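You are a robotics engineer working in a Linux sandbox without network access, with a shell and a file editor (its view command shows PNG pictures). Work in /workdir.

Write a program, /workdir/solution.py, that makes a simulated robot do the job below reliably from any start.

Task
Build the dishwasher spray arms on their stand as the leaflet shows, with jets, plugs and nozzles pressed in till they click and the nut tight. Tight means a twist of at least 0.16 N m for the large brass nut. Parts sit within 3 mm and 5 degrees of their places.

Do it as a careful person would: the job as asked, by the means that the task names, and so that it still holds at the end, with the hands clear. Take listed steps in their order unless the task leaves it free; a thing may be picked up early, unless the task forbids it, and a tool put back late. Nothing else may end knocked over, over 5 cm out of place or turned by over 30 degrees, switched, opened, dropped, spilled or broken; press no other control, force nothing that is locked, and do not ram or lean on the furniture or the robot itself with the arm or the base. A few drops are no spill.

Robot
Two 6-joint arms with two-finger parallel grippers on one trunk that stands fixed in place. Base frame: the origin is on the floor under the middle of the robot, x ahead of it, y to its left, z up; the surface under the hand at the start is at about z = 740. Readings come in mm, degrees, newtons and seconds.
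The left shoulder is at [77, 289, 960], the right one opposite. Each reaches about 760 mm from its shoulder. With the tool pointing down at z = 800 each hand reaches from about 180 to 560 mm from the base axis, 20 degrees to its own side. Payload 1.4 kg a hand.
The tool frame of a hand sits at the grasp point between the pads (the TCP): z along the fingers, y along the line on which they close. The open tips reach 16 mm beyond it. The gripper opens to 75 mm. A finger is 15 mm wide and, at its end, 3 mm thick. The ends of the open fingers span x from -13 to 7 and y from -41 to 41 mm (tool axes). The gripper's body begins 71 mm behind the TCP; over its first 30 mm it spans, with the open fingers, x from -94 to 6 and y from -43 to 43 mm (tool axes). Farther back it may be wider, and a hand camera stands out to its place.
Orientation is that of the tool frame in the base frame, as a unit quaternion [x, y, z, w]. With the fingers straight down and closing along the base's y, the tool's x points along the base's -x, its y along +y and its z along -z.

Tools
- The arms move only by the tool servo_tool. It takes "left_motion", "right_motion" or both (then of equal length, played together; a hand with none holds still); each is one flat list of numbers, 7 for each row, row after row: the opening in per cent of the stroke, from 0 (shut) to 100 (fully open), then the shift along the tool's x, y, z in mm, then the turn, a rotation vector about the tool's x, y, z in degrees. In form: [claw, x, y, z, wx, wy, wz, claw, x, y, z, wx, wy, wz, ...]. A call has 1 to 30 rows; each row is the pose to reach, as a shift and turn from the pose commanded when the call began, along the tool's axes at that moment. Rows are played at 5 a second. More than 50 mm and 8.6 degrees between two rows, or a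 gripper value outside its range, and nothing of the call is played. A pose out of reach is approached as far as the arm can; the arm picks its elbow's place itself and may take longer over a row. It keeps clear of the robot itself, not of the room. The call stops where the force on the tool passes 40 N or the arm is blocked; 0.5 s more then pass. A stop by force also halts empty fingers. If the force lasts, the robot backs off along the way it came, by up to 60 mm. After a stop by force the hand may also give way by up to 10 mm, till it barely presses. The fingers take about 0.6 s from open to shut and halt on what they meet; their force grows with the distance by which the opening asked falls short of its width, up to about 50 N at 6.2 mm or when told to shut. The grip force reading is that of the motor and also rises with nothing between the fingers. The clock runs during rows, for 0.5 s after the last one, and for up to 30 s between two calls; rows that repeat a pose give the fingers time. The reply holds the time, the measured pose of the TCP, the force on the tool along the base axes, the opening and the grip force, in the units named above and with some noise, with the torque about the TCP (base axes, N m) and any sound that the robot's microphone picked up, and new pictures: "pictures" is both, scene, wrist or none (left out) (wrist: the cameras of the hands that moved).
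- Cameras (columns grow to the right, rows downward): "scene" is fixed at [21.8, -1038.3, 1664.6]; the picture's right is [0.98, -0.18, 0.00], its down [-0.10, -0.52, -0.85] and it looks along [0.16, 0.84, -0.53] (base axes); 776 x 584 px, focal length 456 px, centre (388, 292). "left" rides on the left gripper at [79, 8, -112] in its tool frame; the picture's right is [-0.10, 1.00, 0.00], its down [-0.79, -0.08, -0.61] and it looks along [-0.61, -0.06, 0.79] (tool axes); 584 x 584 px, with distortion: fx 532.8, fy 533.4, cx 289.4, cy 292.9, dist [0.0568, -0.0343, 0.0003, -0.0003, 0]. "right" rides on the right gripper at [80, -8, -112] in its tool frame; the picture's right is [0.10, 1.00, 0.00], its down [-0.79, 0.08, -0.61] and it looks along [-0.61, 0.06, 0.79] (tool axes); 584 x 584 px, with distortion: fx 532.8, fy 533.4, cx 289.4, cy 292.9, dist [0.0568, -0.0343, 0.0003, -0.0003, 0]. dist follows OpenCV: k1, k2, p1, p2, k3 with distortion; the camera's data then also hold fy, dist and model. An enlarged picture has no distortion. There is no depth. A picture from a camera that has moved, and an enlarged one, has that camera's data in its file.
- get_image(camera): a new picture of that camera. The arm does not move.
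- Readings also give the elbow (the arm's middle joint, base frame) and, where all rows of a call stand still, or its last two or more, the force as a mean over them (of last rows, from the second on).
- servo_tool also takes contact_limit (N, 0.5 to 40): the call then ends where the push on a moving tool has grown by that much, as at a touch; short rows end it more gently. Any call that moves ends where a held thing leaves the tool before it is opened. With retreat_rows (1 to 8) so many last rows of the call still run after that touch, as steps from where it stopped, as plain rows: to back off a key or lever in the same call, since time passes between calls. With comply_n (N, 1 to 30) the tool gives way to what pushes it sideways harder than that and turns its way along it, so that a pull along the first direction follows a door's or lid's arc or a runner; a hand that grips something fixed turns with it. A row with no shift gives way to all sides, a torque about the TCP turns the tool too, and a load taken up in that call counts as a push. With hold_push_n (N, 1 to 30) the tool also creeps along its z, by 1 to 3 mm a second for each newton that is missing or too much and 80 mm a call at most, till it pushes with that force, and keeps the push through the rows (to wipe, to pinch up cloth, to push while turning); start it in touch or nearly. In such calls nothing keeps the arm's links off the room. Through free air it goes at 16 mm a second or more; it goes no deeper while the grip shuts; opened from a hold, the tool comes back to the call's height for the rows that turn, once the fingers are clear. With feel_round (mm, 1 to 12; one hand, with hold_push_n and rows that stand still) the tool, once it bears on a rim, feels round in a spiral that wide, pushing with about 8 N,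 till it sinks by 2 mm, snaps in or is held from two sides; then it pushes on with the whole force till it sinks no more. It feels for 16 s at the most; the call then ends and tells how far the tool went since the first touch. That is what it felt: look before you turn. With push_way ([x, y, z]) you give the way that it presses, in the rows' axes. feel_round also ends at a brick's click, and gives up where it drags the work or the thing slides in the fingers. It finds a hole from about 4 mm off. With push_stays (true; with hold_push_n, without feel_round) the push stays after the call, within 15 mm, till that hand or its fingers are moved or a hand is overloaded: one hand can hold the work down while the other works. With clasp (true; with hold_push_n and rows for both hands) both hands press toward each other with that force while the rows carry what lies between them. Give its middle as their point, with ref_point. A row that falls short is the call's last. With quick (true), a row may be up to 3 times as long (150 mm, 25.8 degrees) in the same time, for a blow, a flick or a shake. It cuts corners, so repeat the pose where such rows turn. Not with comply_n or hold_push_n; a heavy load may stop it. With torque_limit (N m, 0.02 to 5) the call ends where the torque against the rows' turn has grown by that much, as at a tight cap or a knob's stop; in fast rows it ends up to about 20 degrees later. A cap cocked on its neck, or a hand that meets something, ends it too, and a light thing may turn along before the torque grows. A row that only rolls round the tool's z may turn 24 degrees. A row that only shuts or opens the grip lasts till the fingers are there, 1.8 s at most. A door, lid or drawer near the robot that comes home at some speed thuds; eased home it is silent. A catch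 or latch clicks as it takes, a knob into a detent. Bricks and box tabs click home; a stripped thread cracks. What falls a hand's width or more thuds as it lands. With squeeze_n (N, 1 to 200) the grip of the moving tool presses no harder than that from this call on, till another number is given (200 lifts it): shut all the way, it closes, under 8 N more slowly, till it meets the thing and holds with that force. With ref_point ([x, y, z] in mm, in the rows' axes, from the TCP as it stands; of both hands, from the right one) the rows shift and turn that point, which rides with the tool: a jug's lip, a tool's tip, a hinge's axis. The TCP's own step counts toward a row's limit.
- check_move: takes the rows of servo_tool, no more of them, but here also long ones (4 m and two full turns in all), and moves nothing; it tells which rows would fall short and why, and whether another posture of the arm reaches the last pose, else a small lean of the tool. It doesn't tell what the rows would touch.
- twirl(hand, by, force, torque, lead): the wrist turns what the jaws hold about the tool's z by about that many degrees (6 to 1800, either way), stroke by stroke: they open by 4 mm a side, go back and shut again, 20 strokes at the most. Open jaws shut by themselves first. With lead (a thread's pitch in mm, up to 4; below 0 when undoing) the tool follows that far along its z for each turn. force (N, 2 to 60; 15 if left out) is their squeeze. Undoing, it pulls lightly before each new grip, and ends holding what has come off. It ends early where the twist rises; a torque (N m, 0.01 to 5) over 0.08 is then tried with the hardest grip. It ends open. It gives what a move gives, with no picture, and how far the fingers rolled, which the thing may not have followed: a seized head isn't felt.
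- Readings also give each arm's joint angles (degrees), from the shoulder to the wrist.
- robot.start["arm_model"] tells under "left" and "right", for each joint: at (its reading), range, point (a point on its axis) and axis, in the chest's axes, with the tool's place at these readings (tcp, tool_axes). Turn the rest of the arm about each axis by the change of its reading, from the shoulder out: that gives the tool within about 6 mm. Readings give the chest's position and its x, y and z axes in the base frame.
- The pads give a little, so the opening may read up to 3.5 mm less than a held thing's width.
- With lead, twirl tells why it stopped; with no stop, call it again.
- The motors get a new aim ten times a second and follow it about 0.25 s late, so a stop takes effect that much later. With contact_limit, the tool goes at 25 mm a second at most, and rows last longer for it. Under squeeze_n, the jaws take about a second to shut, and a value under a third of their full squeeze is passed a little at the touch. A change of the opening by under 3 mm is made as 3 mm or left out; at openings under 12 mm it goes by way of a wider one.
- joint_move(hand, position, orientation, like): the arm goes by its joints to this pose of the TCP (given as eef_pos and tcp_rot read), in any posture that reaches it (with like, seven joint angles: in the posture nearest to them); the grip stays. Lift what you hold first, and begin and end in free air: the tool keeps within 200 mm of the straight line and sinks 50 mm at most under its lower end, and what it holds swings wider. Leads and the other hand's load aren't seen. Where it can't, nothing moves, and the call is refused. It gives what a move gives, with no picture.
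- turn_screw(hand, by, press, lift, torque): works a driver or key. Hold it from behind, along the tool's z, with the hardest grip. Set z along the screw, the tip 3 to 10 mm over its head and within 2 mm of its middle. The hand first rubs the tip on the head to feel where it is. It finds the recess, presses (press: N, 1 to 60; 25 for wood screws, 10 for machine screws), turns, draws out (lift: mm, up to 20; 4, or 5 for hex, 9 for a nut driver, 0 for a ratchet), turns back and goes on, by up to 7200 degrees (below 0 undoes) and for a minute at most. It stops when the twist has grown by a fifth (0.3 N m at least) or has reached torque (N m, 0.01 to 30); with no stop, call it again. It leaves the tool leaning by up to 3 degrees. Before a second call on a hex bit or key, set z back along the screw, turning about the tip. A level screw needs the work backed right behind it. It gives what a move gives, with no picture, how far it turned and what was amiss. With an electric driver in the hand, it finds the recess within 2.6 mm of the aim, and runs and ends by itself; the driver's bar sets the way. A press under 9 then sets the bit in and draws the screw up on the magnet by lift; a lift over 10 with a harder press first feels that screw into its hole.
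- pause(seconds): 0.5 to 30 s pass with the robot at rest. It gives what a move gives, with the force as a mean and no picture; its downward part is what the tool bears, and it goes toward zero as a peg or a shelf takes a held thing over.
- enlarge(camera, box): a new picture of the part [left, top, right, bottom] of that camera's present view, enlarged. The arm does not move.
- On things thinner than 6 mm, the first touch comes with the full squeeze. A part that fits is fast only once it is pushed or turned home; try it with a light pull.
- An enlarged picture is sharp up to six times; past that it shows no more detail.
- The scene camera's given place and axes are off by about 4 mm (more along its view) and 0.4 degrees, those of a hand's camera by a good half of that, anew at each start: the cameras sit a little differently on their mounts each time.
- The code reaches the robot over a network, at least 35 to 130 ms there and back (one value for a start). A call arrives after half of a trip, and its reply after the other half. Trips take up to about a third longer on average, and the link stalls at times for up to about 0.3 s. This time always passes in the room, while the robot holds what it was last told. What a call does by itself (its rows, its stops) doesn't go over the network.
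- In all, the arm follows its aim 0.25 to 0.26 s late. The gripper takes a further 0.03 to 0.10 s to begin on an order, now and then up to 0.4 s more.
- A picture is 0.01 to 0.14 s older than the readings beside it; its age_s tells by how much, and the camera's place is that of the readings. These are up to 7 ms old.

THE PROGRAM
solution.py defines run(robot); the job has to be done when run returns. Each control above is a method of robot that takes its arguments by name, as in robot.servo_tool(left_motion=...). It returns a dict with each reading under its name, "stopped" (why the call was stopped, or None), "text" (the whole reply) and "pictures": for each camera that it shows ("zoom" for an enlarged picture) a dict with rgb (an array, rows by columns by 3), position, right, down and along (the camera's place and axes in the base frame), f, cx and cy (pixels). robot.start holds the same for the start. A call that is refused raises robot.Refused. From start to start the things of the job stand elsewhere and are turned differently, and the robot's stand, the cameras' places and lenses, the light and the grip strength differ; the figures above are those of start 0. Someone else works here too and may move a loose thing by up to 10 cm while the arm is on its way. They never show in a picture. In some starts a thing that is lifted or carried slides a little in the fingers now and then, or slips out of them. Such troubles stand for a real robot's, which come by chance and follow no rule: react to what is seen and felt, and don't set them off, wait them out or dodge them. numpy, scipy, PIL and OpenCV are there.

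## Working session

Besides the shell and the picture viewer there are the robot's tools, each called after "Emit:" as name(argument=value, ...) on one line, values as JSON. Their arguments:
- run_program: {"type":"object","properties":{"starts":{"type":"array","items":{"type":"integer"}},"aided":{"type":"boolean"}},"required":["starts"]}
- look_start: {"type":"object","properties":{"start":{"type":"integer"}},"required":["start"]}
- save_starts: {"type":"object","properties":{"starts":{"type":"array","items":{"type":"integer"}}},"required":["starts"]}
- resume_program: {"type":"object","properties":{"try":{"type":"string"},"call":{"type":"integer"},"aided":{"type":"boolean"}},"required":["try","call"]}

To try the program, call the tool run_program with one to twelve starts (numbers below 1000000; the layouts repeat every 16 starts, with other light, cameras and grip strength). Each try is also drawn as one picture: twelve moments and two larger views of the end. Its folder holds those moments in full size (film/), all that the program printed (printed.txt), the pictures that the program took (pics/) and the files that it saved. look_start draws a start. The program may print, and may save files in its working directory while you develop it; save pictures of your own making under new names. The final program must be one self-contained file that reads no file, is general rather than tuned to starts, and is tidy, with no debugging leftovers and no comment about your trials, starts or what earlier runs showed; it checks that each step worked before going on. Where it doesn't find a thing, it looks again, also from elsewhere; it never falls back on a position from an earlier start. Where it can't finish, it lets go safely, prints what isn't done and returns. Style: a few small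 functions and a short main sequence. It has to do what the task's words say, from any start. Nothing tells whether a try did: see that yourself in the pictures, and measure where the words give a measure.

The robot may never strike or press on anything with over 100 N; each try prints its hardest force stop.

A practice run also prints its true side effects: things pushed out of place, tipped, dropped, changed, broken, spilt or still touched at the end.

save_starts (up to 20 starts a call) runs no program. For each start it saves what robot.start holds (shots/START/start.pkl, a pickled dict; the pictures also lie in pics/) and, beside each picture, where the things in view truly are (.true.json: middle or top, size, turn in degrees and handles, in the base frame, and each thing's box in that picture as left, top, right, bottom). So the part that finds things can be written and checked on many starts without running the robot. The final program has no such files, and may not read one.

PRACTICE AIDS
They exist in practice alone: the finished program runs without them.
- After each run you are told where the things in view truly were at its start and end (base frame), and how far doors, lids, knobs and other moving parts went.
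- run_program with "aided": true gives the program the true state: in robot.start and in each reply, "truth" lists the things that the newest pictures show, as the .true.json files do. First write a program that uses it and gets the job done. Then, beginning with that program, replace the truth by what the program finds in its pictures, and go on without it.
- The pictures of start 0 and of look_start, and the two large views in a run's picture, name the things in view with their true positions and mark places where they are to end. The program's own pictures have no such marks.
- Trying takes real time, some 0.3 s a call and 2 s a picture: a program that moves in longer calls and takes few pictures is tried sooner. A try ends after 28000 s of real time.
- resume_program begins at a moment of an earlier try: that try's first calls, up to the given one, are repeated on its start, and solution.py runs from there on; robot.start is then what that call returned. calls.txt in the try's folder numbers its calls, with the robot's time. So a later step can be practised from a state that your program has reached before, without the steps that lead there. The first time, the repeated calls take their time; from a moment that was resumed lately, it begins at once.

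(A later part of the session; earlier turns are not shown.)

```bash
cd /workdir; wc -l src/*.py; cat mk.sh; cat src/a_core.py
```

```text
   369 src/a_core.py
   155 src/b_view.py
   288 src/c_fit.py
   126 src/d_world.py
    98 src/e_find.py
   203 src/f_bench.py
   160 src/g_plan.py
   127 src/h_handle.py
   358 src/i_build.py
    46 src/w_main.py
     1 src/x0.py
     8 src/x1.py
    23 src/x2.py
    79 src/z_dev.py
  2041 total
#!/bin/bash
cd /workdir; cat src/[a-w]_*.py src/z_dev.py $(for x in "$@"; do echo src/$x.py; done) > solution.py; python -m py_compile solution.py
"""Builds the dishwasher spray arms on their stand, in the order of the leaflet.

Lengths are in mm, angles in radians, and poses are 4 x 4 matrices in the base frame.
"""
import collections
import contextlib
import itertools

import cv2
import numpy as np
from scipy.spatial.transform import Rotation

cv2.setNumThreads(1)

DEG = np.pi / 180
UP = np.array([0.0, 0.0, 1.0])
TABLE = 740.0


class Trouble(Exception):
    """A step did not work out."""


class Stopped(Trouble):
    """The robot ended a move early."""


# ---------------------------------------------------------------- geometry

def norm(v):
    return np.linalg.norm(v, axis=-1)


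def unit(v):
    v = np.asarray(v, float)
    return v / np.maximum(norm(v), 1e-9)[..., None]


def flat(v):
    return np.array([v[0], v[1], 0.0])


def heading(angle):
    return np.array([np.cos(angle), np.sin(angle), 0.0])


def bearing(v):
    return np.arctan2(v[1], v[0])


def between(a, b):
    return np.arccos(np.clip(unit(a) @ unit(b), -1, 1))


def half_turn(angle):
    """The smallest turn that does the same to a bar."""
    return (angle + np.pi / 2) % np.pi - np.pi / 2


def pose(position=(0, 0, 0), axes=np.eye(3)):
    T = np.eye(4)
    T[:3, :3], T[:3, 3] = axes, position
    return T


def up(T, height):
    return pose(UP * height) @ T


def turn(axis, angle):
    T, i, j = np.eye(4), (axis + 1) % 3, (axis + 2) % 3
    T[i, i] = T[j, j] = np.cos(angle)
    T[j, i], T[i, j] = np.sin(angle), -np.sin(angle)
    return T


def twist(v):
    return pose(v[:3], cv2.Rodrigues(np.array(v[3:6], float))[0])


def rotvec(T):
    return Rotation.from_matrix(T[:3, :3]).as_rotvec()


def inverse(T):
    return pose(-T[:3, :3].T @ T[:3, 3], T[:3, :3].T)


def carry(T, points):
    return np.asarray(points, float) @ T[:3, :3].T + T[:3, 3]


def frame(position, z, x=(1, 0.01, 0.02)):
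    """The pose with this z axis, and with its x axis as near to x as can be."""
    z = unit(z)
    y = unit(np.cross(z, x))
    return pose(position, np.column_stack([np.cross(y, z), y, z]))


def leaning(azimuth, lean, side=0.0):
    """Tool axes for fingers that point down and lean out toward the azimuth, camera behind."""
    return turn(2, azimuth) @ turn(0, side) @ turn(1, np.pi - lean)


def placed(axes, point, target):
    """The tool pose with these axes that brings a point of the tool to the target."""
    return pose(target - axes[:3, :3] @ point, axes[:3, :3])


def cheapest(way):
    return way[0]


def solve_squares(errors, x, outlier, rounds=5):
    """Least squares that give little weight to errors beyond `outlier`."""
    for _ in range(rounds):
        now = errors(x)
        weights = (1 + (now / outlier) ** 2) ** -0.5
        J = np.array([errors(x + nudge) - now for nudge in np.eye(len(x)) * 1e-4]).T / 1e-4
        x = x - np.linalg.lstsq(J * weights[:, None], now * weights, rcond=None)[0]
    errors(x)
    return x


# ---------------------------------------------------------------- the arms

JOINT_AXES = (2, 1, 1, 1, 2, 0)
LINKS = (pose((20, 0, 0)), pose((0, 0, 264)), pose((245, 0, 60)), pose((74, 0, 0)), pose(),
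         pose((166.3, 0, -44)) @ turn(1, np.pi / 2))
LIMITS = np.array([[-110, -60, -50, -82, -80, -113], [110, 100, 76, 82, 80, 113]]) * DEG
STIFFNESS = np.array([80, 80, 80, 10, 10, 10]) * 1000.0     # N mm per radian
SAG = np.array([0, 0.1, 0, 0.39, 0.42, 0.09]) * DEG / 100   # unread bending for each mm of the hand's lever
PLAY = np.array([0.195, 0.085, 0.035, 0.14, 0.19, 0.09]) * DEG
TIP = np.array([7.0, 0.0, 13.7])                            # corner of the shut fingertips
STROKE = 75.0


def links(base, q):
    """The frames of the six joints and of the tool."""
    frames = [pose(base)]
    for axis, angle, link in zip(JOINT_AXES, q, LINKS):
        frames.append(frames[-1] @ turn(axis, angle) @ link)
    return frames


def joints_for(base, T):
    """The joint angles that give this tool pose; None where it is too far away."""
    wrist = carry(T, (-44, 0, -166.3)) - base
    yaw = bearing(wrist)
    R = turn(2, -yaw) @ T
    side, pitch = np.arcsin(np.clip(R[1, 2], -1, 1)), np.arctan2(-R[2, 2], R[0, 2])
    rest = (turn(1, pitch) @ turn(2, side)).T @ R
    r, z = norm(wrist[:2]) - 20 - 74 * np.cos(pitch), wrist[2] + 74 * np.sin(pitch)
    upper, fore = 264, np.hypot(245, 60)
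    cosine = (r * r + z * z - upper ** 2 - fore ** 2) / (2 * upper * fore)
    if abs(cosine) > 1:
        return None
    bend = np.arccos(cosine)
    shoulder = np.arctan2(r, z) - np.arctan2(fore * np.sin(bend), upper + fore * cosine)
    elbow = bend - np.arctan2(245, 60)
    return np.array([yaw, shoulder, elbow, pitch - shoulder - elbow, side, np.arctan2(rest[2, 1], rest[1, 1])])


def camera_pose(picture):
    return frame(picture["position"], picture["along"], picture["right"])


class Hand:
    """One arm, steered joint by joint, so that the joints' friction can be made up for."""

    def __init__(self, robot, name):
        self.robot, self.name, self.side = robot, name, 1 if name == "left" else -1
        model = robot.start["arm_model"][name]
        chest = np.array(robot.start["chest position"]) * UP
        self.origin = self.base = flat(model["point"][0]) + chest.round(-1)
        axes = np.array(model["tool_axes"])
        tool = frame(np.array(model["tcp"]) + self.base * UP, axes[2], axes[0])
        self.given_mount = inverse(tool) @ camera_pose(robot.start["pictures"][name])
        self.mount, self.lens = self.given_mount, robot.start["pictures"][name]
        self.offsets = np.zeros(6)          # true joint angles less their readings
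        self.slack = np.zeros(6)            # where each joint lies in its play, from -1 to 1
        self.friction = np.ones((2, 6))     # learnt factors on the dead bands, backward and forward
        self.gap, self.squeeze, self.sounds = STROKE, 200, ""
        self.load = self.taken = None       # the held thing, and the pose in which it was taken
        self.read = None
        self.take(robot.start)
        self.aim = self.sent = self.read

    def take(self, reply):
        a = np.array(reply[self.name + "_joint angles"]) * DEG
        q = np.array([-self.side * a[0], a[1], a[3] - np.pi / 2, a[4],
                      self.side * (a[5] - np.pi / 2), -self.side * a[6]])
        miss = reply[self.name + "_eef_pos"] - links(self.origin, q)[-1][:3, 3]
        J = self.jacobian(q)[:3]
        read = q + J.T @ np.linalg.solve(J @ J.T + 5000 * np.eye(3), miss)
        if self.read is not None:
            self.slack = np.clip(self.slack - (read - self.read) / PLAY, -1, 1)
        self.read, self.opening, self.reply = read, reply[self.name + "_opening"], reply

    def bend(self, read, slack):
        """What the hand's weight and the gears' play add to the joints' readings."""
        levers = -self.jacobian(read, (-35, 0, -105))[2]
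        loaded = np.tanh(levers / 23) * (0, 0, 0, 0.8, 0.8, 0.8)
        return SAG * levers + PLAY * (loaded + (1 - abs(loaded)) * slack)

    @property
    def q(self):
        return self.read + self.offsets + self.bend(self.read, self.slack)

    def pose(self, q=None):
        return links(self.base, self.q if q is None else q)[-1]

    def where(self, point):
        return carry(self.pose(), point)

    def jacobian(self, q, point=(0, 0, 0)):
        frames = np.array(links(self.base, q))
        axes = frames[np.arange(6), :3, JOINT_AXES]
        return np.vstack([np.cross(axes, carry(frames[6], point) - frames[:6, :3, 3]).T, axes.T])

    def solve(self, T, margin=0.0):
        q = joints_for(self.base, T)
        return q if q is not None and self.leeway(q).min() >= margin else None

    def leeway(self, q):
        return np.minimum(q - self.offsets - LIMITS[0], LIMITS[1] - q + self.offsets)

    def strain(self, q):
        """Grows as the joints near their limits and as the arm stretches out."""
        return np.sum(np.exp(-self.leeway(q) / (7 * DEG))) + np.exp((q[2] + 55 * DEG) / (-7 * DEG))

    def band(self, q, ways):
        """How far the aim has to lead each joint before it moves the given way."""
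        reach = norm((links(self.base, q)[3][:3, 3] - self.base)[:2])
        width = np.array([0.33, 0.25 + 0.0036 * reach, 0.95, 1.2, 1.0, 0.75]) * DEG
        return ways * width * np.where(ways > 0, self.friction[1], self.friction[0])

    def play(self, aims, **limits):
        """Sends the motors along these aims (as joint readings), raised so that they bear the load."""
        aims, weight = list(aims), self.load.shape.weight if self.load else 0
        while aims:
            origin, rows = inverse(self.pose(self.sent)), [np.zeros(6)]
            while aims and len(rows) <= 30 and norm(rows[-1][3:]) < 160:
                for share in 0.8 ** np.arange(30):
                    aim = self.aim + (aims[0] - self.aim) * share
                    self.sent = aim + self.jacobian(aim)[2] * weight / STIFFNESS
                    step = origin @ self.pose(self.sent)
                    row = np.r_[step[:3, 3], rotvec(step) / DEG]
                    if norm((row - rows[-1])[:3]) < 46 and norm((row - rows[-1])[3:]) < 8.2:
                        break
                rows.append(row)
                self.aim = aims.pop(0) if share == 1 else aim
            motion = [float(x) for row in rows[1:] for x in (self.gap / STROKE * 100, *row)]
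            self.take(self.robot.servo_tool(**{self.name + "_motion": motion}, squeeze_n=self.squeeze, **limits))
            self.sounds += str(self.reply.get("heard", ""))
            if self.reply["stopped"]:
                self.aim = self.sent = self.read
                raise Stopped(f"the {self.name} arm was {self.reply['stopped']}")

    def follow(self, path, **limits):
        """Moves along a list of true joint angles, with the aim led by the friction."""
        if any(q is None for q in path):
            raise Trouble(f"the {self.name} arm cannot reach that far")
        before, slack, ways, aims = self.q, self.slack, np.zeros(6), []
        for start, end in zip([before] + list(path), path):
            ways = np.where(abs(end - start) > 0.06 * DEG, np.sign(end - start), ways)
            slack = np.clip(slack - (end - start) / (0.2 * DEG), -1, 1)
            aims.append(end - self.offsets - self.bend(end - self.offsets, slack) + 0.9 * self.band(end, ways))
        self.play(aims + aims[-1:], **limits)
        self.slack = np.where(np.ptp([before, *path], axis=0) > 1.5 * DEG, slack, self.slack)
        if len(path) > 2:
            lag = (self.aim - self.read) / (self.band(self.q, ways) + 1e-9)
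            for j in np.nonzero((ways * (path[-1] - path[max(-5, -len(path))]) > 1.5 * DEG) & (abs(lag - 1) < 0.6))[0]:
                self.friction[int(ways[j] > 0), j] *= 1 + 0.15 * (lag[j] - 1)

    def sweep(self, goal, start=None, pace=40):
        """A path that is straight in the joints and eases out at its end."""
        start = self.q if start is None else start
        speeds = self.jacobian((start + goal) / 2) @ (goal - start)
        count = int(max(norm(speeds[:3]) / pace, norm(speeds[3:]) / (7 * DEG))) + 1
        shares = [*np.arange(1, count) / count, 1 - 0.4 / count, 1 - 0.1 / count, 1]
        return [start + (goal - start) * share for share in shares]

    def glide(self, T, pace=12):
        """Moves the tool straight to this pose."""
        begin = self.pose()
        step, spin = T[:3, 3] - begin[:3, 3], rotvec(inverse(begin) @ T)
        count = int(max(norm(step) / pace, norm(spin) / (5 * DEG))) + 2
        self.follow([self.solve(pose(step * share) @ begin @ twist([0, 0, 0, *spin * share]), -3 * DEG)
                     for share in np.arange(1, count + 1) / count])

    def slide(self, shift):
        self.glide(pose(shift) @ self.pose())

    def withdraw(self):
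        """Draws the fingers up and back, as far as the arm's reach allows."""
        back = -self.pose()[:3, 2]
        for distance, way in itertools.product((45, 25), unit([UP + back, UP, back, UP - heading(self.q[0])])):
            if self.solve(pose(way * distance) @ self.pose(), -2 * DEG) is not None:
                return self.slide(way * distance)

    def grip(self, gap, squeeze=None, rows=5):
        self.gap, self.squeeze = min(gap, STROKE), squeeze or self.squeeze
        self.play([self.read.copy()] * rows)

    def arc(self, point):
        """The way in which a point of the tool sinks when only the shoulder turns."""
        return unit(self.jacobian(self.q, point)[:3, 1])

    def settle(self, T, point, within=0.5, free=None, slack=2.0, angle=1.5 * DEG, tries=10):
        """Creeps till a point of the tool is where T puts it, moving as few joints as will do.

        Along the direction `free` the point may be off by `slack`. Gives the distance that is left.
        """
        weights = np.diag([1.0] * 3 + [0.6 * within / angle] * 3)
        if free is not None:
            weights[:3, :3] -= (1 - 0.7 * within / slack) * np.outer(free, free)
        choices = np.array(list(itertools.product((0, 1), repeat=6))[1:])
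        pushing = np.zeros(6)
        for attempt in range(tries + 1):
            now = self.pose()
            miss = weights @ np.r_[carry(T, point) - carry(now, point), rotvec(T @ inverse(now))]
            if max(norm(miss[:3]), 0.6 * norm(miss[3:])) < within or attempt == tries:
                return norm(miss[:3])
            J = weights @ self.jacobian(self.q, point)
            masked = J * choices[:, None, :]
            steps = np.linalg.pinv(masked) @ miss * choices
            scatter = (norm(J.T) * np.where(pushing, 0.07, 0.12) * DEG) ** 2
            step = steps[np.argmin(norm(miss - steps @ J.T) ** 2 + choices @ scatter)]
            ways, before = np.sign(step), self.read
            step += self.bend(before, self.slack) - self.bend(before, np.where(ways, -ways, self.slack))
            fresh = before + 0.8 * (step + self.band(self.q, ways))
            onward = self.aim + ways * np.maximum(0.8 * abs(step), 0.09 * DEG)
            lead = np.where(ways == pushing, onward, fresh) - before
            resting = np.clip(self.aim - before, *(self.band(self.q, np.full(6, s * 0.4)) for s in (-1, 1)))
            bound = abs(step) + 1.7 * abs(self.band(self.q, ways))
            self.play([before + np.where(ways == 0, resting, np.clip(lead, -bound, bound))])
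            pushing = ways

    def sink(self, point, depth):
        """Lowers a point of the tool by the shoulder alone, with a force of a few newtons at most."""
        start, lever = self.read, -self.jacobian(self.q, point)[2, 1]
        shoulder = np.eye(6)[1]
        lead = self.band(self.q, shoulder)
        self.play([start + lead * 0.8] + [start + lead + shoulder * depth / lever * s for s in (0.4, 0.7, 1, 1)])

    def push(self, point, force, travel=1.0, rows=4):
        """Presses with this force at a point of the tool, which may move on by `travel`."""
        J = self.jacobian(self.q, point)
        step = np.linalg.solve(J, np.r_[unit(force), 0, 0, 0])
        lead = self.band(self.q, np.clip(step / (0.03 * DEG), -1, 1)) * 0.7 + step * travel
        goal = self.read + lead + J[:3].T @ force / STIFFNESS
        self.play([self.aim + (goal - self.aim) * min(1, (i + 1) / rows) for i in range(rows + 1)])

    def picture(self, box=None):
        if box is None:
            return View(self, self.robot.get_image(camera=self.name)["pictures"][self.name])
        return View(self, self.robot.enlarge(camera=self.name, box=[int(x) for x in box])["pictures"]["zoom"])

    def close_up(self, points):
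        """An enlarged picture that shows these points."""
        local = carry(inverse(self.pose() @ self.mount), points)
        pixels = local[:, :2] / np.maximum(local[:, 2:], 1) * self.lens["f"] + (self.lens["cx"], self.lens["cy"])
        size = self.lens["rgb"].shape[0]
        half = np.clip(np.ptp(pixels, axis=0).max() / 2, size / 11, size / 2 - 1)
        middle = np.clip((pixels.min(0) + pixels.max(0)) / 2, half, size - half)
        return self.picture([*(middle - half), *(middle + half)])
```

```bash
cd /workdir; cat src/b_view.py
```

```text
# ---------------------------------------------------------------- pictures

FINGER = np.array([(x, y, z) for x, z, thick in ((7, 14, 3.5), (-4.5, 15, 3.5), (7, -15, 9), (-35, -15, 9))
                   for y in (0, thick)])
FINGER_ROOT = np.array([(x, y, z) for x, z, thick in ((7, -15, 9), (-35, -15, 9), (7, -60, 27), (-80, -60, 27))
                        for y in (0, thick)])
PALM = np.array([(x, y, z) for x in (8, -94) for y in (-90, 90) for z in (-62, -75)])


class View:
    """A picture of a hand's camera, without distortion, and the pose that it was taken from."""

    def __init__(self, hand, picture):
        self.hand, self.opening = hand, hand.opening
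        self.rgb = np.ascontiguousarray(picture["rgb"])
        self.focal = np.array([picture["f"], picture.get("fy", picture["f"])])
        self.centre = np.array([picture["cx"], picture["cy"]]) - 0.5
        if "dist" in picture:
            K = np.vstack([np.column_stack([np.diag(self.focal), self.centre]), UP])
            maps = cv2.initUndistortRectifyMap(K, np.array(picture["dist"], float), None, K, self.rgb.shape[1::-1], 5)
            self.rgb = cv2.remap(self.rgb, *maps, cv2.INTER_LINEAR, borderMode=cv2.BORDER_REPLICATE)
        self.smooth = cv2.GaussianBlur(np.float32(self.rgb), (0, 0), 0.8)
        read = joints_for(hand.origin, camera_pose(picture) @ inverse(hand.given_mount))
        hand.read = hand.read if read is None else read
        self.read = hand.read + hand.bend(hand.read, hand.slack)
        self.locate()
        self.unmask()

    def unmask(self, margin=2.5):
        """Marks all of the picture as free but for the hand and what it holds."""
        self.free = np.ones(self.rgb.shape[:2], np.uint8)
        for part, side in itertools.product((FINGER, FINGER_ROOT, PALM), (-1, 1)):
            self.fill(self.free, carry(self.tool, (part + (0, self.opening / 2, 0)) * (1, side, 1)), 0)
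        if load := self.hand.load:
            self.hide(load.shape, self.tool @ load.T, margin)

    def locate(self):
        self.tool = self.hand.pose(self.read + self.hand.offsets)
        self.camera = self.tool @ self.hand.mount
        self.eye = self.camera[:3, 3]

    def pixels(self, points):
        local = (points - self.eye) @ self.camera[:3, :3]
        return local[..., :2] / np.maximum(local[..., 2:], 1) * self.focal + self.centre

    def rays(self, pixels):
        xy = (np.asarray(pixels, float) - self.centre) / self.focal
        return unit(np.concatenate([xy, np.ones_like(xy[..., :1])], -1) @ self.camera[:3, :3].T)

    def on_plane(self, pixels, height, normal=UP):
        rays = self.rays(pixels)
        return self.eye + rays * ((height - self.eye @ normal) / (rays @ normal))[..., None]

    def scale(self, point):
        """Pixels to the millimetre at this point."""
        return self.focal[0] / max((point - self.eye) @ self.camera[:3, 2], 1)

    def trimmed(self, T, points):
        """Points of a long thing, drawn in along its x axis where they would lie behind the camera."""
        slope = T[:3, 0] @ self.camera[:3, 2]
        lacking = np.maximum(30 - (carry(T, points) - self.eye) @ self.camera[:3, 2], 0)
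        return points + np.outer(lacking, (1 / slope, 0, 0)) if abs(slope) > 0.3 else points

    def fill(self, image, points, value):
        hull = cv2.convexHull((np.clip(self.pixels(points), -30000, 30000) * 8).astype(np.int32))
        cv2.fillConvexPoly(image, hull, value, shift=3)

    def disc(self, point, radius):
        centre = tuple(int(c) for c in self.pixels(point))
        return cv2.circle(np.zeros_like(self.free), centre, int(self.scale(point) * radius), 1, -1) > 0

    def hide(self, shape, T, margin):
        for body in shape.bodies:
            self.fill(self.free, carry(T, self.trimmed(T, body + unit(body - body.mean(0)) * margin)), 0)

    def shows(self, points):
        return sample(self.free, self.pixels(points), cv2.INTER_NEAREST) > 0


def sample(image, pixels, mode=cv2.INTER_LINEAR):
    """The image's values at an array of pixel positions; zero outside the image."""
    shape = pixels.shape[:-1]
    grid = np.float32(pixels).reshape(-1, shape[-1] if shape else 1, 2)
    return cv2.remap(image, grid, None, mode).reshape(shape + image.shape[2:])


# ---------------------------------------------------------------- calibration

def fingertips(views):
    """Where the two open fingertips show, from pictures with different backgrounds."""
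    grey = np.median([view.rgb.mean(2) for view in views], axis=0).astype(np.float32)
    view, steps, tips = views[0], np.arange(-30, 30, 0.25), []
    corners = np.array([TIP + (0, side * (view.opening / 2 + 0.9), 0) for side in (-1, 1)])
    for guess in view.pixels(carry(view.tool, corners)):
        window = sample(grey, guess + np.dstack(np.meshgrid(steps, steps)))
        dark = window < (np.median(window[:60]) + np.percentile(window[-30:], 10)) / 2
        labels = cv2.connectedComponents(dark.astype(np.uint8))[1]
        rows, columns = np.nonzero(labels == np.bincount(labels[-1], dark[-1]).argmax())
        tips.append(guess + (steps[columns[rows < rows.min() + 12]].mean(), steps[rows.min()]))
    return corners, (np.array(tips) - view.centre) / view.focal


def shared_features(views):
    """For pairs of pictures, the pixels at which they show the same spots of one flat thing."""
    sift, pairs = cv2.SIFT_create(1200), []
    found = [sift.detectAndCompute(view.rgb, cv2.erode(view.free, np.ones((15, 15)))) for view in views]
    for i, j in itertools.combinations(range(len(views)), 2):
        if min(len(found[i][0]), len(found[j][0])) < 30:
            continue
        matches = [a for a, b in cv2.BFMatcher().knnMatch(found[i][1], found[j][1], 2) if a.distance < 0.75 * b.distance]
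        if len(matches) >= 25:
            a = np.array([found[i][0][m.queryIdx].pt for m in matches]) - 0.25
            b = np.array([found[j][0][m.trainIdx].pt for m in matches]) - 0.25
            good = np.nonzero(cv2.findHomography(a, b, cv2.RANSAC, 1.2)[1].ravel())[0]
            if len(good) >= 25:
                good = good[::len(good) // 25]
                pairs.append((views[i], a[good], views[j], b[good]))
    return pairs


def calibrate(hands, views):
    """Fits the joints' offsets and the cameras' mounts to pictures of the leaflet.

    Gives the leaflet's plane (distance, normal) and the spots seen on it; None if too little of it shows.
    """
    tips = [fingertips([view for view in views if view.hand is hand]) for hand in hands]
    pairs = shared_features(views)
    if any(sum(hand in (a.hand, b.hand) for a, _, b, _ in pairs) < 4 for hand in hands):
        return None
    spread = np.r_[np.array([0.3, 0.3, 0.45, 2.8, 1.3, 2.3]) * DEG, 1.3, 1.8, 2.8, np.array([0.17, 0.12, 0.1]) * DEG, 1, 2, 1]
    middles = [joints_for(hand.origin, pose((430, 220 * hand.side, 800)) @ leaning(0, 0)) for hand in hands]

    def plane(x):
        normal = (turn(2, x[1] * 0.1) @ turn(1, 0.5 + x[0] * 0.1))[:3, 0]
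        return normal @ (760, 100, 850) + x[2] * 50, normal

    def errors(x):
        out = [x[3:]]
        for hand, values, q, (corners, seen) in zip(hands, x[3:].reshape(-1, 15) * spread, middles, tips):
            hand.offsets, hand.mount = values[:6], hand.given_mount @ twist(values[6:12])
            drift = hand.pose(q + hand.offsets + hand.bend(q, 0)) - hand.pose(q)
            hand.base = hand.origin - drift[:3, 3] + (1, 0, 1) + values[12:]
            local = carry(inverse(hand.mount), corners)
            out.append((local[:, :2] / local[:, 2:] - seen).ravel() * 800)
        for view in views:
            view.locate()
        weight = np.sqrt(2.5 / len(pairs))
        return np.concatenate(out + [weight * (b.pixels(a.on_plane(at_a, *plane(x))) - at_b).ravel()
                                     for a, at_a, b, at_b in pairs])

    x = solve_squares(errors, np.zeros(3 + 15 * len(hands)), 10)
    pairs = [(a, at_a, b, at_b) for a, at_a, b, at_b in pairs
             if np.median(norm(b.pixels(a.on_plane(at_a, *plane(x))) - at_b)) < 12]
    x = solve_squares(errors, x, 2)
    return plane(x), np.vstack([a.on_plane(at_a, *plane(x)) for a, at_a, _, _ in pairs])
```

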